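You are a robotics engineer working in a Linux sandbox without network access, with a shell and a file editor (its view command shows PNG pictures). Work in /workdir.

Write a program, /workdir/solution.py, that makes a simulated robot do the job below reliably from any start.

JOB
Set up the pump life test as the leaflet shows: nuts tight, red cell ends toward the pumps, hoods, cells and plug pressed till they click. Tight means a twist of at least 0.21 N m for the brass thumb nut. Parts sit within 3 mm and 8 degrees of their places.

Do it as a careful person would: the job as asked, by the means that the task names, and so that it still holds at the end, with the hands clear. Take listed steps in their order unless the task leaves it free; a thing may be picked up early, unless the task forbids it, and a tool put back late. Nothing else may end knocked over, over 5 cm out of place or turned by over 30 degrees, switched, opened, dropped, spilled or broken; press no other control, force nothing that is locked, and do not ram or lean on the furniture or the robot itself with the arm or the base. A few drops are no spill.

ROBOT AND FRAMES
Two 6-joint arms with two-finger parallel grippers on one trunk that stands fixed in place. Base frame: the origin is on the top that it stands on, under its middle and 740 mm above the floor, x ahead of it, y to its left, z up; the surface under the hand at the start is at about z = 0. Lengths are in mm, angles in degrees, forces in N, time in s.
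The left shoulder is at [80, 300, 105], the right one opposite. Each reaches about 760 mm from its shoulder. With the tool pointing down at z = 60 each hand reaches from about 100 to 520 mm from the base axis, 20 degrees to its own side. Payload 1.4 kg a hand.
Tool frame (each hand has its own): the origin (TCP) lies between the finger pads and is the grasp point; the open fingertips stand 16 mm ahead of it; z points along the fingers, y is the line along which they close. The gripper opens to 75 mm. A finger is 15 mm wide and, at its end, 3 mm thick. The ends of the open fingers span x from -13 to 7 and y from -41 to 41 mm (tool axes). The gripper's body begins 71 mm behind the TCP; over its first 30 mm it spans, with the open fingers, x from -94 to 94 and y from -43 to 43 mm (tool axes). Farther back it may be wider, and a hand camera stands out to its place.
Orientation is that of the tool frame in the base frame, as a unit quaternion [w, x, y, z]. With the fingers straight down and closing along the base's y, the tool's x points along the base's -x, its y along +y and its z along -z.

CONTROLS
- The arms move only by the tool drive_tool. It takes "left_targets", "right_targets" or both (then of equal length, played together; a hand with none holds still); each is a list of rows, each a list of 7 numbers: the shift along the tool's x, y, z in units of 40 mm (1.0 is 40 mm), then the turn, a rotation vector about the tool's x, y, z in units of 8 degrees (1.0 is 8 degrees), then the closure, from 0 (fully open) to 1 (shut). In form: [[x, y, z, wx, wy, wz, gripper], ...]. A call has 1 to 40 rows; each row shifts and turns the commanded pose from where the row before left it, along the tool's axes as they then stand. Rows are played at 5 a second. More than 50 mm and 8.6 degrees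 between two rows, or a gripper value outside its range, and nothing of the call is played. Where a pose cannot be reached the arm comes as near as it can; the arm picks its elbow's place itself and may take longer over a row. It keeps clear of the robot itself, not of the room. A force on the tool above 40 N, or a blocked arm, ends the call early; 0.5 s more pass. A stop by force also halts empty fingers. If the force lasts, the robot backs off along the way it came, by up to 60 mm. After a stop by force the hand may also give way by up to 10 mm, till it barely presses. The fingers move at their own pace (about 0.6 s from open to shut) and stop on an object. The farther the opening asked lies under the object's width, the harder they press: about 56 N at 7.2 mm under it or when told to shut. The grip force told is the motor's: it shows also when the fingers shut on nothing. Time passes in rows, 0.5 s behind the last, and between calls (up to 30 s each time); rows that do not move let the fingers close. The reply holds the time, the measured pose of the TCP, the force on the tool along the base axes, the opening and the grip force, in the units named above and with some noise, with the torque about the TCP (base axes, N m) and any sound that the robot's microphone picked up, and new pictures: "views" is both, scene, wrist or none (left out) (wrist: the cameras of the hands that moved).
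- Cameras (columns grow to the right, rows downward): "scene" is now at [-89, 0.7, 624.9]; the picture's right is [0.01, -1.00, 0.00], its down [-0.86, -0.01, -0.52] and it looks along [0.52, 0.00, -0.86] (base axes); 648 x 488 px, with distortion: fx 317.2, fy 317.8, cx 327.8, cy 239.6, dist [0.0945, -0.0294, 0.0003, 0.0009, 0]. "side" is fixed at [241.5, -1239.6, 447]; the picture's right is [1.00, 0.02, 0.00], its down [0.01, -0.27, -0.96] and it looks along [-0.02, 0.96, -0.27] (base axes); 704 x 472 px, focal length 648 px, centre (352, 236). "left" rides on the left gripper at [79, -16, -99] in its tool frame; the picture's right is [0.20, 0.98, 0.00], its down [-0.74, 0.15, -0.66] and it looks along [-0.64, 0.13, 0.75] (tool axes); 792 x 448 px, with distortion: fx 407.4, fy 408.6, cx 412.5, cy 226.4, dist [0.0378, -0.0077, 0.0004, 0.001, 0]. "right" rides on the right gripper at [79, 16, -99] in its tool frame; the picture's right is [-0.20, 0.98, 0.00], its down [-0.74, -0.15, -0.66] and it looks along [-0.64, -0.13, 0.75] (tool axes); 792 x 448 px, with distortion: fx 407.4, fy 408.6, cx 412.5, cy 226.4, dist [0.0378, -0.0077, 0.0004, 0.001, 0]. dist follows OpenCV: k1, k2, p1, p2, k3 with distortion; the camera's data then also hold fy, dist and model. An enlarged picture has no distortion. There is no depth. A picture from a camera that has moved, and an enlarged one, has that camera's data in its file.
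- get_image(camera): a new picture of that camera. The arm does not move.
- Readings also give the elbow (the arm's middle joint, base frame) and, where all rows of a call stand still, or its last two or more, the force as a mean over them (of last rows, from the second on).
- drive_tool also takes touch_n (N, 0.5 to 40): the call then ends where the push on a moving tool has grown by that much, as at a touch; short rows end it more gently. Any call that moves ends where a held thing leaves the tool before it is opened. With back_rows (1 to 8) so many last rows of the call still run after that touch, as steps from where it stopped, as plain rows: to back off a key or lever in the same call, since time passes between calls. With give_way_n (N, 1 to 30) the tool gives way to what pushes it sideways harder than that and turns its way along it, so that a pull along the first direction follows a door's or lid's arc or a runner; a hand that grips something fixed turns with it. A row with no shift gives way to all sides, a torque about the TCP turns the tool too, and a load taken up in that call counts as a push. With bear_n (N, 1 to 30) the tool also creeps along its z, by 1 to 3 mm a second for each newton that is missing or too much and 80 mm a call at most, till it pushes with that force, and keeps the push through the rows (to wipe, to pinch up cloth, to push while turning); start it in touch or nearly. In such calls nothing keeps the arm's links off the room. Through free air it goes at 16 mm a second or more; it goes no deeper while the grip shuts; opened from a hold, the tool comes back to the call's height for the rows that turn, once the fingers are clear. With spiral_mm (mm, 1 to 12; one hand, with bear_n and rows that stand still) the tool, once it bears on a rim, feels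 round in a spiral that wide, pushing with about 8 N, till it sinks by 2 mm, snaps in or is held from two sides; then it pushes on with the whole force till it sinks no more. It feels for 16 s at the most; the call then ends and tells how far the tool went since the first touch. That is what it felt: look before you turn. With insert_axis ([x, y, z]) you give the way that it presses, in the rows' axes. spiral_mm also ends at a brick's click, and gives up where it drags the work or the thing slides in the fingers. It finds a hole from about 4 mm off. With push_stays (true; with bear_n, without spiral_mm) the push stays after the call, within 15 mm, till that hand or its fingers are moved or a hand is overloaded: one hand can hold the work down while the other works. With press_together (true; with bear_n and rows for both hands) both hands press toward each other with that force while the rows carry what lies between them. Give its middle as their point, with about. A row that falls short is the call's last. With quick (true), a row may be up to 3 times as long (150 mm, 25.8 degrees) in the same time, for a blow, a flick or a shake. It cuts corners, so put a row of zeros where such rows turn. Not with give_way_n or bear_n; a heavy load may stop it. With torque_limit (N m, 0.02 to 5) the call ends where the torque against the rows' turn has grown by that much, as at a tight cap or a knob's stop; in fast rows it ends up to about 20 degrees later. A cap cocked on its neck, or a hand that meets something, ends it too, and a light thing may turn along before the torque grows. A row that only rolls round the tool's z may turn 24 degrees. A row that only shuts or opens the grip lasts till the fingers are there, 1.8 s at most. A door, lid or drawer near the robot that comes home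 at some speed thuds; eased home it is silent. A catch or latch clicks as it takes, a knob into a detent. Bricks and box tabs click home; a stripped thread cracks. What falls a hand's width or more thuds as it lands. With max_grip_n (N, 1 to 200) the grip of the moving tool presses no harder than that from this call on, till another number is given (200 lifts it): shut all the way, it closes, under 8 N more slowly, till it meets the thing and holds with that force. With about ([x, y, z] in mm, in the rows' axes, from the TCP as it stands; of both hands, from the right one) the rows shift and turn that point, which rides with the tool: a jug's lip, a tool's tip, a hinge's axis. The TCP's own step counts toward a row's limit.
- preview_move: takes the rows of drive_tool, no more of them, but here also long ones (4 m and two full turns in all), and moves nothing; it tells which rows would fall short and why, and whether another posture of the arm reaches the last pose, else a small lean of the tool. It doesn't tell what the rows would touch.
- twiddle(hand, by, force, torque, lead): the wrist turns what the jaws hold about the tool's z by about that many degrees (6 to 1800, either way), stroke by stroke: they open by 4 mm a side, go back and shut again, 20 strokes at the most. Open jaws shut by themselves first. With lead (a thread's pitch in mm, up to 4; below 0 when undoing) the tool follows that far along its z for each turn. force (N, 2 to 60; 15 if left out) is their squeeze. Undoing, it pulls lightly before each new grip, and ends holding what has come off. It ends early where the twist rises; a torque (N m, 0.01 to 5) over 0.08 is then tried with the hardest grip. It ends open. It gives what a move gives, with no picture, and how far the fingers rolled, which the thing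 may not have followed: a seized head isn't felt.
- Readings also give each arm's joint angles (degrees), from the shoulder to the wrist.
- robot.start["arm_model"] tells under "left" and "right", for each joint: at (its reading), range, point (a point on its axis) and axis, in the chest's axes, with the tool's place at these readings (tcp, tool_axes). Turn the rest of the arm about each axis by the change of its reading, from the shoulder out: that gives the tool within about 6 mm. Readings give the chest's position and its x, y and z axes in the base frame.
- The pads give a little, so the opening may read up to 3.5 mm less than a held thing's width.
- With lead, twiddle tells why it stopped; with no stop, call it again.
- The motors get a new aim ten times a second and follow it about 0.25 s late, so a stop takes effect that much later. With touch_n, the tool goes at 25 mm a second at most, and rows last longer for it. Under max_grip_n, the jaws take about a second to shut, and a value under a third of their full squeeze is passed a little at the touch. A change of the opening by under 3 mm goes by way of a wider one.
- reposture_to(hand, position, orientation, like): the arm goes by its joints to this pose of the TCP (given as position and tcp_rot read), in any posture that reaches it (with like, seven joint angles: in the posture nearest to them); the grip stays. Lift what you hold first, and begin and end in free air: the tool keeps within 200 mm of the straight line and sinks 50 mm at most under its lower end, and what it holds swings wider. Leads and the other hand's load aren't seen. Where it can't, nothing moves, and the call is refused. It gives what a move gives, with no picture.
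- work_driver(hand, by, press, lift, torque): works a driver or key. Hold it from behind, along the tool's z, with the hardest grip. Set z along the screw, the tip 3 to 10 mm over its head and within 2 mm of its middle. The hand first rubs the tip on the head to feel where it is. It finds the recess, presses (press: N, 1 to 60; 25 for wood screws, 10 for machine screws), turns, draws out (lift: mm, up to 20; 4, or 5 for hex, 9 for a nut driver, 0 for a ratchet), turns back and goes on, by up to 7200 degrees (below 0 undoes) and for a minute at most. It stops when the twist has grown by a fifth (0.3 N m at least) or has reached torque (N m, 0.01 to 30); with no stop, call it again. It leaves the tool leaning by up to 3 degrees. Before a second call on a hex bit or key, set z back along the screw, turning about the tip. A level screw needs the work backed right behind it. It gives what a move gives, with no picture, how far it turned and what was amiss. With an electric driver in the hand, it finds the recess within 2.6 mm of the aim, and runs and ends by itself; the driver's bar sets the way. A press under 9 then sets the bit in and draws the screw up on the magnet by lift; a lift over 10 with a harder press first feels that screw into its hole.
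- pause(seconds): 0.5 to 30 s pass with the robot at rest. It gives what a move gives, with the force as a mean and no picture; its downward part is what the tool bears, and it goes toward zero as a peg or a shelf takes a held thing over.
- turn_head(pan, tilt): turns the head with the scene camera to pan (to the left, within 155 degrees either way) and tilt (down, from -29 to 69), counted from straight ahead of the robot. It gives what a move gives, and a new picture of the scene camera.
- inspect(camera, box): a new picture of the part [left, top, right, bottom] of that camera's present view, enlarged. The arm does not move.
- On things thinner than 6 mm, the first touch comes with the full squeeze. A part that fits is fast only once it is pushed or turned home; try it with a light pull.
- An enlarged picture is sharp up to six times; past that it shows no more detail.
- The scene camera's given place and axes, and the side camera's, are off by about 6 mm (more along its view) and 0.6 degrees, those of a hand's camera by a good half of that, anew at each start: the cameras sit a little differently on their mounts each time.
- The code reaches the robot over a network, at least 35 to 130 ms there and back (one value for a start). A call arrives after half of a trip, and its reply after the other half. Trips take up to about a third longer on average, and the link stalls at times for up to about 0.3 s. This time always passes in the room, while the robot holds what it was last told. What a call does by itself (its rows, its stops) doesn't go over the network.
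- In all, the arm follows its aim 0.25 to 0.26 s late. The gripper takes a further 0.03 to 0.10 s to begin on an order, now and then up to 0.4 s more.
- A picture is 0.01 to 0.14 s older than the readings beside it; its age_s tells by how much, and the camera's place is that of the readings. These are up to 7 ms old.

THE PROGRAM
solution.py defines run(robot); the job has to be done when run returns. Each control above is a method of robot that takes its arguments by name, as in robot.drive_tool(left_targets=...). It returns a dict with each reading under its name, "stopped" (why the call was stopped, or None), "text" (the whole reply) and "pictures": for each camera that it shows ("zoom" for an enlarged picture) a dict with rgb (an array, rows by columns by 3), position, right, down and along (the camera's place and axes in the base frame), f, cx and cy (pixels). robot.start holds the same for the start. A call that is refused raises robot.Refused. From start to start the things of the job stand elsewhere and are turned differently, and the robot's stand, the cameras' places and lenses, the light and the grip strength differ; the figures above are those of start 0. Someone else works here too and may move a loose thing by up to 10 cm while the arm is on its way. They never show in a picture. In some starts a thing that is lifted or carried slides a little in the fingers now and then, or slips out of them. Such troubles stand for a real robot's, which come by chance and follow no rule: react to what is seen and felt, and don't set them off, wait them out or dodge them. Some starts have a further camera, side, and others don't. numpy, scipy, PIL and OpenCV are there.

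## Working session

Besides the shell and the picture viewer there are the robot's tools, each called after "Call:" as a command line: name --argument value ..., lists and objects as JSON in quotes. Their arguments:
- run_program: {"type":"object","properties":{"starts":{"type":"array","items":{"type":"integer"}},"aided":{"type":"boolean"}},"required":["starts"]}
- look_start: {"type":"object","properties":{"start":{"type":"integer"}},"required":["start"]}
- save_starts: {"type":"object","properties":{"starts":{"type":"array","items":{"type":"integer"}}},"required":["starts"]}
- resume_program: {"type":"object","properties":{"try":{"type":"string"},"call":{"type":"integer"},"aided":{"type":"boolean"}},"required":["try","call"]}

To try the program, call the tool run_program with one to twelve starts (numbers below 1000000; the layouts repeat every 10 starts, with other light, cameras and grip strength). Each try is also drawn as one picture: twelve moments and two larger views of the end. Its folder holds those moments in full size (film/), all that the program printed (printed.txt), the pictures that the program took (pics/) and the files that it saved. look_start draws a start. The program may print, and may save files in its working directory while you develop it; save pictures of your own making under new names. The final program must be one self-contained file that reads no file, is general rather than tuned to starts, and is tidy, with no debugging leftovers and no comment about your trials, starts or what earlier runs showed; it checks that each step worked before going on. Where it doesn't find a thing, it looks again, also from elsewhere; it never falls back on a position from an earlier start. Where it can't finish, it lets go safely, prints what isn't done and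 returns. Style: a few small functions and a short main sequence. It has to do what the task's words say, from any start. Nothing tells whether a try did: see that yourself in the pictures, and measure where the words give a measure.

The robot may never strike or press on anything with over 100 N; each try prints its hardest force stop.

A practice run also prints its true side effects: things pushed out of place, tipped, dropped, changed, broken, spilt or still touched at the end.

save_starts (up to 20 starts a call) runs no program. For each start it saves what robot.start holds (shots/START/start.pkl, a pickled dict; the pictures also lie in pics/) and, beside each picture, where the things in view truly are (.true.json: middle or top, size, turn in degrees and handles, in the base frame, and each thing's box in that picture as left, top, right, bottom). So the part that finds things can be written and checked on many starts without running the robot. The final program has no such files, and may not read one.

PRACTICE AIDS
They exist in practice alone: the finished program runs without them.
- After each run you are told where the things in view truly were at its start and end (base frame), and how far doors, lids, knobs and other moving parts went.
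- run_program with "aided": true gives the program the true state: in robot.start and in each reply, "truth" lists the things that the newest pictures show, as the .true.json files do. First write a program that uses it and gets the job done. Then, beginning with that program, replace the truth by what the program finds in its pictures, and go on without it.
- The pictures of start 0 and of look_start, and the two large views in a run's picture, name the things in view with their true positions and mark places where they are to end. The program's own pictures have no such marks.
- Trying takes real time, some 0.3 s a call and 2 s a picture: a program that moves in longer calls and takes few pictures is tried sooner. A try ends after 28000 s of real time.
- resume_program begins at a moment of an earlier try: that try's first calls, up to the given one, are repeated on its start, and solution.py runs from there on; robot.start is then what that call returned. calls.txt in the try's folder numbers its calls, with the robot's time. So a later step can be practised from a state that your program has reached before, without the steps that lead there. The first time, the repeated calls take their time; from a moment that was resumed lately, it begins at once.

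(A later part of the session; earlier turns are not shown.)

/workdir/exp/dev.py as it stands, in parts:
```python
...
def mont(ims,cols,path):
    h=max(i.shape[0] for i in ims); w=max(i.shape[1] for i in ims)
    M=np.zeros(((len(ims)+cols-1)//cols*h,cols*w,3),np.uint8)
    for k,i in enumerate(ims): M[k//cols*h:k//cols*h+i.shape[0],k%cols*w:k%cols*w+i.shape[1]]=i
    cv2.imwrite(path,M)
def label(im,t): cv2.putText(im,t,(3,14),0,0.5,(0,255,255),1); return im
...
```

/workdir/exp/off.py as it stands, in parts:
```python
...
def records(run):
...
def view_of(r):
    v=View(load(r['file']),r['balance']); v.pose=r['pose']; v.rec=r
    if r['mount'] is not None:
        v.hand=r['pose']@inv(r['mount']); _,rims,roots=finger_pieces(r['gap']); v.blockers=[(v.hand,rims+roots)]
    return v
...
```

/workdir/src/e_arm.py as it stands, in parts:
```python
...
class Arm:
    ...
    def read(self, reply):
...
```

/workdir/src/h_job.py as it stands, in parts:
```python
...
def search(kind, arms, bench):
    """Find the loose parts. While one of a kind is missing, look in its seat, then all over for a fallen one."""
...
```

```bash
cd /workdir && grep -E "stray|examine|MOVE|FAILED|SEATED|refind|DIP|PRESSED|CRASH|parts" runs/018_start220/log.txt | sed -n '/^\[882 /,$p' | cut -c1-200 | head -60; echo; sed -n '/^\[453 /,/^\[540 /p' runs/018_start220/log.txt | grep -E "hold|drift|DIP|line up" | cut -c1-200; sed -n '/^\[858 /,/^\[861 /p' runs/018_start220/log.txt | cut -c1-200
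```

```text
[882 1428s 943r] MOVE hood left True 1.06 [267.57 225.25   0.  ] [348.63  72.52  87.  ] lean 22.0
[885 1437s 946r] refind hood 0.03 4.16 moved [-1.25 -8.58 12.    0.    0.    0.05] z 21.43
[885 1437s 946r] FAILED the hood is no longer where it was ['fit_all', 'carry_out', 'take', 'refind']
[892 1446s 952r] parts [('hood', 286, -194), ('hood', 171, -171), ('hood', 277, 312), ('hood', 230, -293), ('cell', 447, -196), ('cell', 446, -242), ('cell', 447, -334), ('cell', 446, -288), ('plug', 
[898 1446s 954r] MOVE hood left True 0.93 [277.36 312.11   0.  ] [348.63  72.52  87.  ] lean 22.0
[901 1454s 957r] refind hood 0.94 119.0 moved [-0.73 -0.46  0.02  0.    0.02  0.13] z 0.68
[913 1474s 970r] DIP hood 0 5.59 [-0.06 -0.36 -0.59  0.42  0.6   0.07]
[914 1476s 971r] PRESSED hood True 5 [-0.15 -0.29 -1.05 -0.02  0.08  0.08]
[918 1479s 974r] SEATED hood 0.85 [ 0.07 -0.01  0.24 -0.    0.   -0.  ] 82.89
[923 1486s 979r] parts [('hood', 286, -194), ('hood', 171, -171), ('hood', 230, -293), ('cell', 447, -196), ('cell', 446, -242), ('cell', 447, -334), ('cell', 446, -288), ('plug', 349, -234)]
[928 1486s 981r] MOVE hood right True 1.37 [ 285.93 -193.54    0.  ] [348.38  22.52  87.  ] lean 22.0
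[931 1495s 985r] refind hood 0.89 111.0 moved [ 0.13  0.73  0.02 -0.01  0.01  0.1 ] z 1.05
[942 1514s 998r] DIP hood 0 4.91 [-0.04  0.21  0.09 -0.48  0.49 -0.06]
[943 1515s 999r] PRESSED hood True 5 [ 0.13  0.03 -1.51 -0.42  0.33  0.04]
[947 1518s 1002r] SEATED hood 0.83 [ 0.2   0.44 -0.04 -0.01  0.    0.  ] 79.24
[952 1526s 1008r] parts [('hood', 171, -171), ('hood', 230, -293), ('cell', 447, -196), ('cell', 446, -242), ('cell', 447, -334), ('cell', 446, -288), ('plug', 349, -234)]
[955 1526s 1009r] MOVE hood right True 1.09 [ 230.15 -292.9     0.  ] [348.14 -27.48  87.  ] lean 22.0
[958 1533s 1012r] refind hood 0.82 103.0 moved [-0.52 -0.79  0.02  0.    0.01 -0.04] z 1.24
[969 1551s 1025r] DIP hood 0 5.93 [ 0.74 -0.07 -0.93 -0.76  0.52 -0.04]
[970 1553s 1027r] PRESSED hood True 5 [ 0.74 -0.15 -1.35 -0.31 -0.04  0.1 ]
[974 1556s 1030r] SEATED hood 0.72 [-0.02  0.12  0.11 -0.    0.    0.  ] 68.02
[979 1564s 1036r] parts [('hood', 171, -171), ('cell', 447, -196), ('cell', 446, -242), ('cell', 447, -334), ('cell', 446, -288), ('plug', 349, -234)]
[981 1564s 1037r] MOVE hood right True 0.98 [ 171.01 -171.32    0.  ] [347.9  -77.48  87.  ] lean 22.0
[984 1572s 1040r] refind hood 0.7 88.1 moved [ 0.13 -0.1   0.01 -0.01  0.   -0.39] z 1.36
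[994 1588s 1051r] DIP hood 0 5.78 [-0.08 -0.09 -0.78 -0.55  0.76 -0.05]
[995 1589s 1052r] PRESSED hood True 5 [-0.11 -0.21 -1.19 -0.25  0.29  0.02]
[999 1592s 1055r] SEATED hood 0.68 [ 0.01 -0.04  0.28 -0.    0.    0.  ] 64.71
[1004 1600s 1060r] parts [('cell', 447, -196), ('cell', 446, -242), ('cell', 447, -334), ('cell', 446, -288), ('plug', 349, -234)]
[1004 1600s 1060r] MOVE cell right True 3.13 [ 446.63 -334.15   13.2 ] [272.63  72.89  21.8 ] lean 26.0
[1007 1606s 1064r] refind cell 0.88 75.0 moved [-0.82 -1.04 -0.01  0.    0.01 -0.34] z 11.74
[1019 1629s 1078r] DIP cell 0 5.49 [-0.34 -0.56  7.51 -0.47  0.65 -0.17]
[1024 1636s 1082r] PRESSED cell True 13 [-0.78  0.06 -0.79 -0.24  0.47  0.02]
[1028 1639s 1085r] SEATED cell 0.77 [-0.54  0.11  0.52 -0.    0.    0.33] 47.99
[1033 1649s 1092r] parts [('cell', 447, -196), ('cell', 446, -242), ('cell', 446, -288), ('plug', 349, -234)]
[1033 1649s 1092r] MOVE cell right True 2.9 [ 447.36 -196.07   13.2 ] [272.38  22.89  21.8 ] lean 26.0
[1036 1656s 1096r] refind cell 0.85 72.0 moved [-1.05  0.42 -0.01  0.    0.01 -0.33] z 11.48
[1049 1680s 1111r] DIP cell 0 5.6 [-0.13 -0.75  7.4  -1.13  0.17  0.05]
[1054 1686s 1116r] PRESSED cell True 13 [-0.91  0.06  0.21 -0.   -0.01  0.1 ]
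[1058 1690s 1119r] SEATED cell 0.74 [-0.46  0.1   0.58 -0.    0.   -0.09] 45.37
[1063 1699s 1127r] parts [('cell', 446, -242), ('cell', 446, -288), ('plug', 349, -234)]
[1146 1699s 1176r] MOVE cell right False 4.83 [ 446.03 -288.12   13.2 ] [150.     2.01   6.99] lean 26.0
[1149 1737s 1181r] refind cell 0.63 88.0 moved [-0.63 -0.09 -0.    0.    0.    0.2 ] z 11.69
[1159 1756s 1192r] PRESSED cell True 5 [-0.45 -1.38 -0.53 -0.37 -0.07  0.03]
[1167 1767s 1200r] parts [('cell', 147, 1), ('cell', 446, -242), ('plug', 349, -234)]
[1167 1767s 1200r] MOVE cell left True 2.59 [146.88   1.27  13.2 ] [272.14 -27.11  21.8 ] lean 26.0
[1170 1776s 1205r] refind cell 0.9 78.71 moved [ 2.63  0.16 -6.01  0.01  0.   -0.24] z 6.61
[1183 1799s 1218r] DIP cell 0 6.43 [-0.1   0.09  6.57  0.79  0.2  -0.07]
[1188 1806s 1222r] PRESSED cell True 13 [-0.24  0.31 -0.44  0.03 -0.16  0.02]
[1192 1809s 1225r] SEATED cell 0.78 [-0.28  0.02  0.53 -0.    0.    0.43] 45.95
[1197 1818s 1231r] parts [('cell', 446, -242), ('plug', 349, -234)]
[1277 1818s 1267r] MOVE cell right False 5.45 [ 446.18 -242.08   13.2 ] [135.   -87.99   6.99] lean 26.0
[1280 1850s 1270r] refind cell 0.64 89.0 moved [-0.02 -0.69 -0.    0.    0.   -0.14] z 11.81
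[1290 1868s 1280r] PRESSED cell True 5 [ 0.89 -1.16  0.11 -0.48 -0.07 -0.3 ]
[1298 1879s 1287r] parts [('cell', 133, -88), ('plug', 349, -234)]
[1299 1879s 1288r] MOVE cell left True 3.26 [132.66 -87.68  13.2 ] [271.9  -77.11  21.8 ] lean 26.0
[1302 1889s 1293r] refind cell 0.92 79.31 moved [ 2.62 -0.98 -6.    0.01  0.   -0.03] z 7.06
[1313 1908s 1304r] DIP cell 0 5.75 [-0.12  0.43  7.25  0.66  0.15 -0.12]
[1317 1914s 1308r] PRESSED cell True 9 [-0.16 -0.12 -0.36  0.03 -0.01 -0.1 ]
[1321 1917s 1310r] SEATED cell 0.75 [-0.33 -0.09  1.46 -0.   -0.    0.2 ] 48.18
[1326 1927s 1317r] parts [('plug', 349, -234)]

[457 751s 451r] drift 0.95 355.45 [-0.05  0.65  0.43  0.21 -0.05  0.12]
[457 751s 451r] hold bar 0 [ 0.76  0.1  -0.05 -0.78  0.01] [ 0.76  0.14 -0.07 -0.86  0.01] [ 0.76  0.15 -0.07 -0.87  0.02]
[457 751s 451r] line up [-0.61  0.89 -6.3   0.6   0.81 -0.36]
[464 765s 459r] DIP bar 0 1.27 [ 0.32  0.02 23.73  0.3   0.01  0.1 ]
[470 775s 466r] DIP bar 1 -7.25 [ 0.82 -1.27 32.25 -0.96 -0.76  0.04]
[475 779s 470r] drift 0.95 366.91 [ 0.34  0.94  0.55  0.23 -0.08  0.1 ]
[475 779s 470r] hold bar 0 [ 0.73  0.08 -0.03 -0.14  0.05] [ 0.74  0.09 -0.03 -0.16  0.05] [ 0.73  0.1  -0.03 -0.17  0.05]
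[475 779s 470r] line up [ 0.25 -0.63  0.73 -0.3  -0.21 -0.17]
[479 786s 475r] DIP bar 2 0.18 [-0.09 -1.06 24.82  0.03 -0.04 -0.1 ]
[486 797s 482r] DIP bar 3 0.76 [ 0.24  0.45 24.24  0.29 -0.11 -0.04]
[491 802s 486r] drift 0.95 361.0 [-0.2   0.61  0.49  0.23 -0.07  0.04]
[491 802s 486r] hold bar 0 [ 0.74 -0.   -0.01 -0.02 -0.09] [ 0.74  0.   -0.01 -0.02 -0.09] [ 0.74  0.   -0.01 -0.02 -0.09]
[491 802s 486r] line up [ 0.84 -1.2  -0.28 -0.19 -0.11 -0.25]
[495 809s 490r] DIP bar 4 0.52 [-1.22 -0.15 24.48  0.06 -0.07 -0.05]
[502 820s 498r] DIP bar 5 -0.38 [ 1.39 -0.81 25.38 -0.15 -0.17  0.13]
[508 827s 503r] drift 0.95 359.0 [ 0.23  0.93  0.67  0.19 -0.07  0.11]
[508 827s 504r] hold bar 0 [ 0.76 -0.04  0.02  0.03  0.23] [ 0.76 -0.04  0.02  0.04  0.23] [ 0.76 -0.04  0.02  0.03  0.23]
[508 827s 504r] line up [-0.07  0.74 -3.76  0.02  0.36 -0.24]
[515 840s 512r] DIP bar 6 0.61 [-0.19  1.14 24.39  0.07 -0.06  0.09]
[519 846s 516r] DIP bar 7 0.03 [-0.59 -0.77 24.97  0.07 -0.22 -0.04]
[524 850s 520r] drift 0.95 363.04 [ 0.19  0.61  0.94  0.18 -0.06  0.07]
[524 850s 520r] hold bar 0 [ 0.74 -0.01 -0.    0.02  0.15] [ 0.74 -0.01  0.    0.02  0.15] [ 0.73 -0.01  0.    0.01  0.15]
[524 850s 520r] line up [ 0.35 -2.55 -0.8  -0.55  0.19 -0.29]
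[528 857s 525r] DIP bar 8 -7.4 [ 1.98 -0.54 32.4  -0.58 -0.53  0.13]
[534 866s 531r] DIP bar 9 2.49 [-1.15  0.04 22.51 -0.02  0.13 -0.11]
[540 872s 537r] drift 0.55 471.75 [ 0.28  0.29  0.39  0.05 -0.07  0.07]
[858 1404s 923r] gripped hood 27.7 33.9 [-0.34  0.07  0.42  0.24  0.01 -0.05]
[859 1405s 924r] glide [ 0.  0. 18.] miss [ 0.07 -0.88  4.42 -0.66 -0.08  0.03]
[859 1405s 924r] travel [-37.23  10.36  -5.9  -26.5   -3.27  -1.5 ] rows 13 spare [-7.82  9.06  8.99]
[860 1407s 926r]    REPLY {'left hand out of reach, approached as far as the arm can': 'row 3 (row 3: the arm would meet the other arm; short by 30.0 mm and 0.0 degrees)'} F [-0.4 -0.6 -1.7] M [-0.01 
[860 1407s 926r] FAILED the left arm was stopped: left hand out of reach, approached as far as the arm can ['fit_all', 'carry_out', 'seat', 'insert', 'line_up', 'reach', 'travel', 'move']
[861 1408s 926r]    REPLY {'left hand out of reach, approached as far as the arm can': 'row 1 (row 1: the arm would meet the other arm; short by 8.0 mm and 0.0 degrees)'} F [ 0.   0.1 -1. ] M [-0.01 -
```

```bash
cd /workdir && cat > exp/see.py <<'E'
exec(open('/workdir/exp/off.py').read())
# see.py run lo hi [x0 y0 x1 y1 scale cols]
run=sys.argv[1]; lo,hi=int(sys.argv[2]),int(sys.argv[3]); a=[float(x) for x in sys.argv[4:]] or [0,0,792,448,.83,3]
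x0,y0,x1,y1=map(int,a[:4])
ims=[label(cv2.resize(np.clip(view_of(r).rgb[y0:y1,x0:x1,::-1],0,255).astype(np.uint8),None,fx=a[4],fy=a[4],interpolation=cv2.INTER_CUBIC),f"{r['call']} {r['name']}") for r in records('runs/'+run) if lo<=r['call']<=hi]
mont(ims,int(a[5]),'tmp/see.png'); print(len(ims))
E
python3 exp/see.py 018_start220 455 490
```

```text
6
```

View /workdir/tmp/see.png

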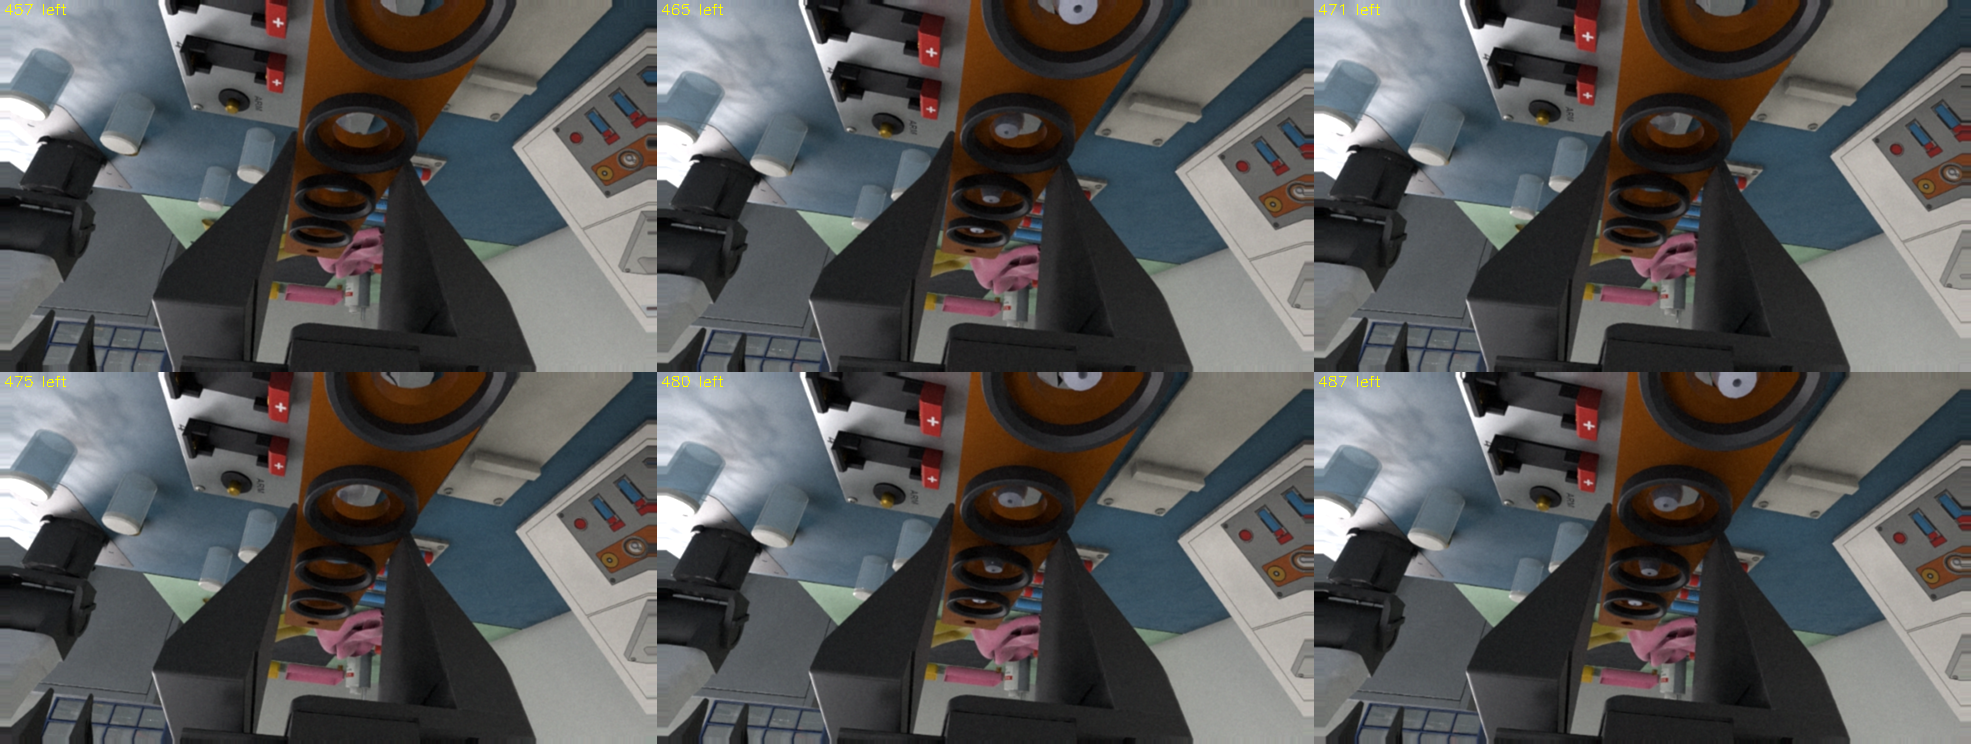

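```bash
cd /workdir && for d in runs/015_* runs/016_* runs/017_*; do echo "$d $(grep -m1 'MOVE bar' $d/log.txt | cut -d' ' -f6,7,8) $(grep -m1 'MOVE bar' $d/log.txt | awk '{print $NF}')"; grep -E "DIP bar|PRESSED bar|SEATED bar" $d/log.txt | cut -d' ' -f4- | cut -c1-110; done
```

```text
runs/015_start200 left True 3.26 22.0
DIP bar 0 3.48 [ 0.33 -0.1  21.52  0.26  0.16  0.03]
PRESSED bar True 5 [-0.38  2.06  0.7   0.29 -0.15  0.15]
SEATED bar 0.94 [-0.03  0.27  0.16  0.08  0.   -0.02]
runs/015_start201 left True 2.22 22.0
DIP bar 0 0.6 [ 0.03 -0.59 24.4  -0.19  0.69 -0.02]
DIP bar 1 0.6 [ 0.44 -0.42 24.4   0.07  0.12  0.11]
DIP bar 2 0.13 [ 0.3  -1.09 24.87 -0.15  0.15 -0.16]
DIP bar 3 5.67 [ 0.53  0.63 19.33  0.95  0.84  0.01]
PRESSED bar True 5 [ 0.29  1.22  0.94 -0.03 -0.15  0.05]
SEATED bar 0.94 [ 0.02 -0.11 -0.01 -0.03  0.    0.04]
runs/015_start205 left True 3.3 22.0
DIP bar 0 6.64 [ 0.8   0.01 18.36  0.58  0.77 -0.02]
PRESSED bar True 5 [ 0.86  0.44  0.88 -0.06 -0.17  0.01]
SEATED bar 0.96 [-0.   -0.01  0.03 -0.01 -0.01  0.02]
runs/016_start0  
runs/017_start220  
runs/017_start221 left True 2.23 22.0
DIP bar 0 0.31 [-0.21  0.09 24.69  0.13  0.18  0.05]
DIP bar 1 -5.01 [ 2.09 -2.68 30.01 -0.92 -0.56 -0.03]
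DIP bar 2 -5.08 [ 1.85 -2.97 30.08 -1.03 -0.41 -0.06]
DIP bar 3 6.77 [ 0.95  1.18 18.23  0.87  1.06  0.1 ]
PRESSED bar True 5 [0.44 2.26 0.9  0.26 0.14 0.23]
SEATED bar 0.95 [ 0.25  1.64  2.6   0.08 -0.01  0.06] 611.68
runs/017_start222  
runs/017_start223 right True 3.28 22.0
DIP bar 0 6.55 [ 0.36 -0.24 18.45 -0.83  0.59 -0.13]
PRESSED bar True 5 [-0.76 -1.37  0.   -0.36  0.12 -0.07]
SEATED bar 0.92 [-0.04 -0.71  1.51 -0.04 -0.01 -0.  ] 599.68
runs/017_start224 left True 2.2 22.0
DIP bar 0 -6.7 [ 3.32 -3.76 31.7  -1.37 -0.91  0.11]
DIP bar 1 -6.21 [ 1.63 -4.06 31.21 -1.01 -0.42 -0.16]
DIP bar 2 0.2 [-0.4  -0.71 24.8  -0.02  0.12 -0.02]
DIP bar 3 6.55 [-0.07  0.82 18.45  0.96  0.93 -0.02]
PRESSED bar True 5 [0.14 1.04 1.14 0.06 0.02 0.25]
SEATED bar 0.92 [ 1.06  0.42  1.98  0.05 -0.01  0.02] 579.75
runs/017_start225 left True 3.32 22.0
DIP bar 0 -4.81 [ 0.72 -2.65 29.81 -1.27 -0.14 -0.1 ]
DIP bar 1 -4.7 [ 1.54 -1.6  29.7  -0.75 -0.53 -0.03]
DIP bar 2 -4.74 [ 0.83 -1.82 29.74 -0.69 -0.01 -0.24]
DIP bar 3 -6.73 [ 0.95  0.92 31.73 -0.69 -0.63 -0.06]
DIP bar 4 6.72 [-0.76  0.47 18.28  0.74  0.71  0.12]
PRESSED bar True 5 [-0.55  0.74  0.93  0.38  0.16 -0.08]
SEATED bar 0.95 [-0.47  0.41  2.35  0.08 -0.01 -0.11] 725.06
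runs/017_start226 left True 3.36 22.0
DIP bar 0 -4.94 [ 0.98 -2.23 29.94 -1.15 -0.63 -0.01]
DIP bar 1 2.75 [-0.08  0.56 22.25  0.79 -0.11  0.16]
PRESSED bar True 5 [-0.45  0.76 -0.13  0.64 -0.13 -0.07]
SEATED bar 0.95 [ 0.6   0.21  1.84  0.07 -0.01 -0.15] 677.98
runs/017_start227 right True 3.76 22.0
DIP bar 0 3.28 [ 0.13 -0.24 21.72 -0.65  0.42  0.03]
PRESSED bar True 5 [ 0.12 -0.58  0.64 -0.38  0.17 -0.02]
SEATED bar 0.96 [-0.25 -0.54  1.63 -0.09 -0.01  0.02] 905.08
runs/017_start228 right True 3.47 22.0
DIP bar 0 -7.2 [ 0.49  0.51 32.2   0.87 -0.29 -0.11]
DIP bar 1 -4.81 [ 0.35  1.73 29.81  1.   -0.07  0.14]
DIP bar 2 -4.82 [ 0.53  0.81 29.82  1.01 -0.17  0.1 ]
DIP bar 3 -6.38 [ 1.04  2.82 31.38  0.99 -0.43  0.01]
DIP bar 4 5.64 [-0.79 -0.15 19.36 -0.13  0.69  0.13]
PRESSED bar True 5 [-0.36 -1.76  0.7  -0.21  0.16 -0.07]
SEATED bar 0.94 [-0.09 -1.2   1.76 -0.04 -0.01 -0.09] 533.38
runs/017_start229 right True 3.12 22.0
DIP bar 0 3.0 [-0.42 -0.45 22.   -0.73  0.15 -0.05]
PRESSED bar True 5 [-1.33 -0.14  0.17 -0.07 -0.02  0.14]
SEATED bar 0.94 [-0.32 -1.71  2.34 -0.07 -0.01  0.1 ] 775.33
```

```bash
cd /workdir && cat tools/stats.py && python3 tools/stats.py 017 | cut -c1-220; cat tools/fails.sh
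```

```text
import sys,glob,re,collections,numpy as np
np.set_printoptions(precision=2,suppress=True,linewidth=220)
S=collections.defaultdict(list)
num=lambda s:[float(x) for x in re.findall(r'-?\d+\.?\d*',s)]
for d in sum([sorted(glob.glob(f'runs/{a}*')) for a in sys.argv[1:]],[]):
    for l in open(d+'/log.txt'):
        m=re.match(r'\[\d+ \d+s \d+r\] (SEATED|DIP|PRESSED|gripped|refind) (\w+) (.*)',l)
        if m: S[m[1],m[2]].append(num(m[3].replace('True','1').replace('False','0')))
for k in 'socket pump bar nut hood cell plug'.split():
    if not S['DIP',k]: continue
    a,d,p,g,r=(np.array(S[w,k]) for w in ('SEATED','DIP','PRESSED','gripped','refind'))
    print(k,'n',len(a),'dips by attempt',np.bincount(d[:,0].astype(int)),'press fails',(p[:,0]==0).sum(),'force',dict(collections.Counter(p[:,1].astype(int).tolist())),'gap',np.percentile(g[:,0],[0,50,100]),'refind',np.sort(r[:,0])[:6])
    if len(a): print('    seated support',np.percentile(a[:,0],[0,10,50]),'xy max',abs(a[:,1:3]).max(0),'z',np.percentile(a[:,3],[0,50,100]),'pressed z',np.percentile(p[p[:,0]>0,4],[0,50,100]))
socket n 40 dips by attempt [40  4  2  2  2  2  1  1  1  1] press fails 0 force {5: 39, 13: 1} gap [32.  32.6 33.1] refind [0.02 0.11 0.6  0.61 0.61 0.62]
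    seated support [0.44 0.48 0.52] xy max [1.39 1.67] z [-1.27  0.06  1.82] pressed z [-0.83 -0.11  2.9 ]
pump n 57 dips by attempt [38  3  3  1] press fails 1 force {13: 1, 5: 38} gap [23.2 23.6 23.9] refind [0.78 0.82 0.82 0.82 0.83 0.84]
    seated support [0.05 0.07 0.82] xy max [1.81 1.5 ] z [-2.43  0.27  2.88] pressed z [-1.17 -0.35  1.85]
bar n 8 dips by attempt [8 5 4 4 2] press fails 0 force {5: 8} gap [41.4 41.6 41.7] refind [0.93 0.94 0.94 0.94 0.94 0.94]
    seated support [0.92 0.92 0.94] xy max [1.06 1.71] z [1.51 1.91 2.6 ] pressed z [-0.13  0.67  1.14]
nut n 23 dips by attempt [16  3  1] press fails 0 force {5: 25} gap [26.4 26.6 27. ] refind [0.   0.3  0.35 0.36 0.44 0.47]
    seated support [0.28 0.36 0.44] xy max [0.67 0.83] z [-1.95 -0.54  0.92] pressed z [-2.73 -1.    0.88]
hood n 28 dips by attempt [28  4  2] press fails 0 force {5: 30} gap [27.7 28.  28.1] refind [0.63 0.65 0.68 0.69 0.7  0.73]
    seated support [0.58 0.6  0.72] xy max [0.93 0.61] z [-1.08  0.14  1.07] pressed z [-5.22 -1.46 -0.42]
cell n 28 dips by attempt [28  4  1  1  1  1] press fails 0 force {13: 23, 9: 5, 5: 13} gap [12.9 13.3 18.2] refind [0.55 0.56 0.65 0.65 0.66 0.67]
    seated support [0.71 0.74 0.75] xy max [1.1  0.24] z [0.69 0.93 1.46] pressed z [-1.67 -0.81  0.06]
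plug n 7 dips by attempt [7] press fails 0 force {13: 7} gap [20.8 21.  21.1] refind [1. 1. 1. 1. 1. 1.]
    seated support [0.98 0.98 1.  ] xy max [0.18 0.21] z [0.22 0.32 0.48] pressed z [-0.91 -0.44 -0.22]
for d in /workdir/runs/$1*; do echo "== ${d##*start} $(grep ALLDONE $d/log.txt)"; grep -E -A${2:-0} "FAILED|GIVEUP|CRASH" $d/log.txt | grep -v '^--' | sed -e "s/'fit_all', //; s/'carry_out', //; s/, approached as far as the arm can//; s/; the commanded pose is now the measured one//; s/'//g" | cut -c1-200 | awk '!/withdraw the/ || c++<2'; done
```

```bash
cd /workdir && cat > tools/bias.py <<'E'
import sys,glob,re,collections,numpy as np
np.set_printoptions(precision=2,suppress=True,linewidth=220)
S=collections.defaultdict(list)
num=lambda s:[float(x) for x in re.findall(r'-?\d+\.?\d*',s)]
for d in sum([sorted(glob.glob(f'runs/{a}*')) for a in sys.argv[1:]],[]):
    for l in open(d+'/log.txt'):
        m=re.search(r'MOVE (\w+) (\w+) (\w+)',l)
        if m: arm,fin=m[2],m[3]=='True'
        m=re.search(r'PRESSED (\w+) True (.*)',l)
        if m and fin: S[m[1],arm].append(num(m[2])[1:])
for k,v in S.items(): v=np.array(v); print(k,len(v),v.mean(0),v.std(0))
E
python3 tools/bias.py 015 017 018; for d in runs/017*; do grep -E "DIP (socket|pump|nut|hood|cell) " $d/log.txt | awk -v d=$d '{ if ($7<2.2 || $6>0) print substr(d,15), $0}' | cut -c1-120; done
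```

```text
('socket', 'left') 50 [-0.43  0.86  0.03  0.33  0.24  0.04] [0.63 0.58 0.56 0.22 0.28 0.14]
('socket', 'right') 1 [ 0.01 -0.64  0.76  0.18 -0.03 -0.17] [0. 0. 0. 0. 0. 0.]
('pump', 'left') 52 [-0.77  1.07 -0.33  0.2   0.15  0.  ] [0.94 0.96 0.79 0.16 0.18 0.11]
('bar', 'left') 8 [-0.    1.12  0.8   0.2  -0.04  0.06] [0.48 0.65 0.37 0.22 0.13 0.12]
('nut', 'left') 12 [ 0.98  0.12 -1.19  0.16 -0.12 -0.01] [0.83 1.14 0.82 0.24 0.3  0.15]
('hood', 'right') 38 [-0.16 -0.33 -1.47 -0.38  0.27  0.01] [0.85 0.95 1.19 0.27 0.25 0.13]
('cell', 'right') 23 [-0.37 -0.25 -0.69  0.04  0.01  0.  ] [0.63 0.38 0.61 0.16 0.2  0.11]
('cell', 'left') 21 [ 0.06  0.25 -0.64 -0.03 -0.14 -0.04] [0.53 0.36 0.29 0.13 0.16 0.07]
('plug', 'right') 11 [ 0.19 -0.11 -0.34  0.04 -0.13 -0.02] [0.63 0.43 0.65 0.15 0.24 0.11]
('nut', 'right') 11 [ 0.58  0.48 -0.59  0.1  -0.07  0.  ] [0.63 0.75 0.8  0.29 0.14 0.15]
('hood', 'left') 9 [ 0.12  0.13 -1.16  0.27  0.27  0.04] [1.13 0.79 0.71 0.2  0.18 0.09]
('bar', 'right') 4 [-0.58 -0.96  0.38 -0.26  0.11 -0.01] [0.53 0.64 0.3  0.13 0.08 0.09]
('pump', 'right') 1 [-1.35 -0.62 -0.86  0.35  0.64 -0.22] [0. 0. 0. 0. 0. 0.]
220 [89 124s 120r] DIP socket 0 1.66 [-0.36  0.6   4.34  0.38 -0.21 -0.1 ]
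220 [96 134s 127r] DIP socket 1 0.43 [ 0.46 -0.18  5.57  0.14 -0.47 -0.13]
220 [107 150s 140r] DIP socket 2 -0.09 [ 0.29 -0.68  6.09  0.14 -0.41 -0.25]
220 [114 161s 148r] DIP socket 3 1.08 [ 0.61  0.76  4.92 -0.36  0.09  0.18]
220 [122 172s 158r] DIP socket 4 0.13 [-1.04  0.37  5.87  0.06  0.11 -0.  ]
220 [126 177s 162r] DIP socket 5 -0.73 [ 2.16 -1.22  6.73 -0.3  -0.17  0.05]
220 [132 184s 168r] DIP socket 6 -0.53 [ 0.36  1.46  6.53  0.92  0.28 -0.13]
220 [138 193s 176r] DIP socket 7 -1.03 [ 0.2  -1.69  7.03 -0.31 -0.26  0.08]
220 [145 202s 185r] DIP socket 8 0.67 [0.64 0.92 5.33 0.21 0.06 0.05]
220 [149 207s 190r] DIP socket 9 3.34 [-1.27  1.39  2.66  0.27  0.12 -0.  ]
220 [254 378s 327r] DIP pump 0 1.24 [-0.06 -0.23 18.76  0.17  0.08 -0.01]
220 [259 386s 333r] DIP pump 1 2.26 [ 0.38 -0.4  17.74  0.2   0.03  0.03]
220 [273 405s 346r] DIP pump 2 7.68 [-0.8   0.38 12.32  0.62  0.94  0.06]
221 [186 249s 259r] DIP socket 0 1.86 [-0.45 -0.25  4.14  0.26  0.17 -0.41]
221 [191 256s 265r] DIP socket 1 1.72 [0.02 0.21 4.28 0.27 0.37 0.15]
221 [200 269s 276r] DIP socket 2 1.49 [-0.4  -0.15  4.51  0.39  0.06 -0.42]
221 [204 274s 280r] DIP socket 3 1.35 [-0.02  1.03  4.65  0.2   0.25 -0.12]
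221 [211 283s 288r] DIP socket 4 1.27 [-0.98 -0.41  4.73  0.03  0.43  0.14]
221 [215 288s 294r] DIP socket 5 5.3 [-0.04 -0.23  0.7   0.31  0.72 -0.03]
221 [452 654s 576r] DIP nut 0 1.72 [-0.21 -0.06 16.28  0.44  0.68 -0.12]
221 [456 659s 580r] DIP nut 1 1.69 [-0.33 -0.32 16.31  0.11  0.59 -0.1 ]
221 [463 668s 588r] DIP nut 2 7.54 [ 1.18 -0.16 10.46  0.88  1.32  0.09]
221 [775 1244s 1006r] DIP cell 0 0.55 [-0.13  0.54 12.45  0.39  0.   -0.12]
221 [779 1250s 1010r] DIP cell 1 0.88 [-0.2   0.08 12.12  0.16 -0.06 -0.02]
221 [786 1258s 1017r] DIP cell 2 -0.47 [ 0.39 -0.33 13.47  0.23 -0.24  0.28]
221 [791 1266s 1023r] DIP cell 3 0.95 [ 0.49  1.71 12.05  0.31  0.    0.05]
221 [799 1277s 1032r] DIP cell 4 1.47 [-0.2   0.57 11.53  0.11 -0.13 -0.07]
221 [803 1282s 1036r] DIP cell 5 3.77 [ 1.57 -1.28  9.23 -0.42 -0.02  0.07]
222 [119 172s 161r] DIP socket 0 1.44 [-0.53 -0.58  4.56 -0.2  -0.12 -0.19]
222 [124 179s 166r] DIP socket 1 5.61 [-0.15  0.34  0.39  0.07  0.54  0.03]
223 [492 831s 660r] DIP nut 0 1.88 [-0.85 -0.25 16.12 -0.27  0.57  0.11]
223 [499 843s 668r] DIP nut 1 3.1 [ 0.66 -0.02 14.9  -0.39  0.34 -0.04]
223 [607 1055s 822r] DIP hood 0 0.86 [ 0.18  0.21  4.14  0.07 -0.34 -0.12]
223 [615 1068s 833r] DIP hood 1 0.79 [-0.15 -0.27  4.21  0.09 -0.06  0.2 ]
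223 [627 1088s 850r] DIP hood 2 4.67 [-0.9  -0.56  0.33 -0.33  0.4   0.  ]
223 [733 1261s 979r] DIP cell 0 1.34 [ 0.01 -0.43 11.66 -0.18  0.04 -0.  ]
223 [739 1271s 985r] DIP cell 1 5.27 [-0.04 -0.75  7.73 -0.6  -0.04  0.1 ]
223 [1033 1586s 1325r] DIP cell 0 0.61 [ 0.06 -0.43 12.39 -0.07 -0.37 -0.14]
223 [1038 1594s 1331r] DIP cell 1 3.95 [-0.8   1.26  9.05  0.75  0.07 -0.16]
225 [480 772s 637r] DIP nut 0 2.07 [ 0.24  0.23 15.93 -0.45  0.02  0.44]
225 [485 779s 643r] DIP nut 1 2.49 [-0.11  0.17 15.51  0.12  0.47 -0.14]
226 [190 288s 273r] DIP pump 0 -0.99 [ 0.14 -1.03 20.99 -0.43 -0.19  0.07]
226 [194 294s 277r] DIP pump 1 0.4 [-0.54 -0.3  19.6  -0.05 -0.02  0.1 ]
226 [208 316s 295r] DIP pump 2 2.49 [-0.05 -1.07 17.51  0.07  0.31  0.14]
226 [741 1158s 932r] DIP hood 0 1.78 [ 0.19 -0.03  3.22 -0.55  0.24  0.1 ]
226 [746 1166s 940r] DIP hood 1 5.31 [-0.17 -0.51 -0.31 -0.7   1.01 -0.13]
226 [770 1205s 967r] DIP cell 0 1.71 [-0.05 -0.59 11.29 -0.27  0.37 -0.21]
226 [774 1211s 971r] DIP cell 1 4.07 [-0.84 -0.4   8.93 -0.56  0.29  0.13]
228 [186 290s 266r] DIP pump 0 1.29 [-0.39  0.2  18.71  0.42  0.1  -0.  ]
228 [191 297s 271r] DIP pump 1 -0.18 [ 0.49  0.06 20.18  0.05 -0.27 -0.04]
228 [199 308s 279r] DIP pump 2 1.12 [-0.06 -1.24 18.88 -0.04 -0.01 -0.14]
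228 [203 313s 283r] DIP pump 3 2.91 [-0.06  1.09 17.09  0.21  0.11 -0.18]
228 [614 1034s 819r] DIP hood 0 1.77 [-0.61 -0.26  3.23 -0.63 -0.02  0.22]
228 [621 1045s 828r] DIP hood 1 5.15 [ 0.07  0.61 -0.15 -0.62  0.32  0.03]
229 [111 164s 163r] DIP socket 0 1.31 [ 0.01 -0.16  4.69  0.1   0.29  0.07]
229 [117 172s 171r] DIP socket 1 2.35 [ 0.01  0.44  3.65  0.08  0.11 -0.01]
229 [579 991s 796r] DIP hood 0 1.88 [ 0.48  0.56  3.12 -0.   -0.12  0.03]
229 [585 1001s 804r] DIP hood 1 1.6 [ 0.43  0.22  3.4  -0.09 -0.33  0.19]
229 [592 1011s 812r] DIP hood 2 2.84 [ 0.17 -0.55  2.16 -0.16  0.2  -0.  ]
```

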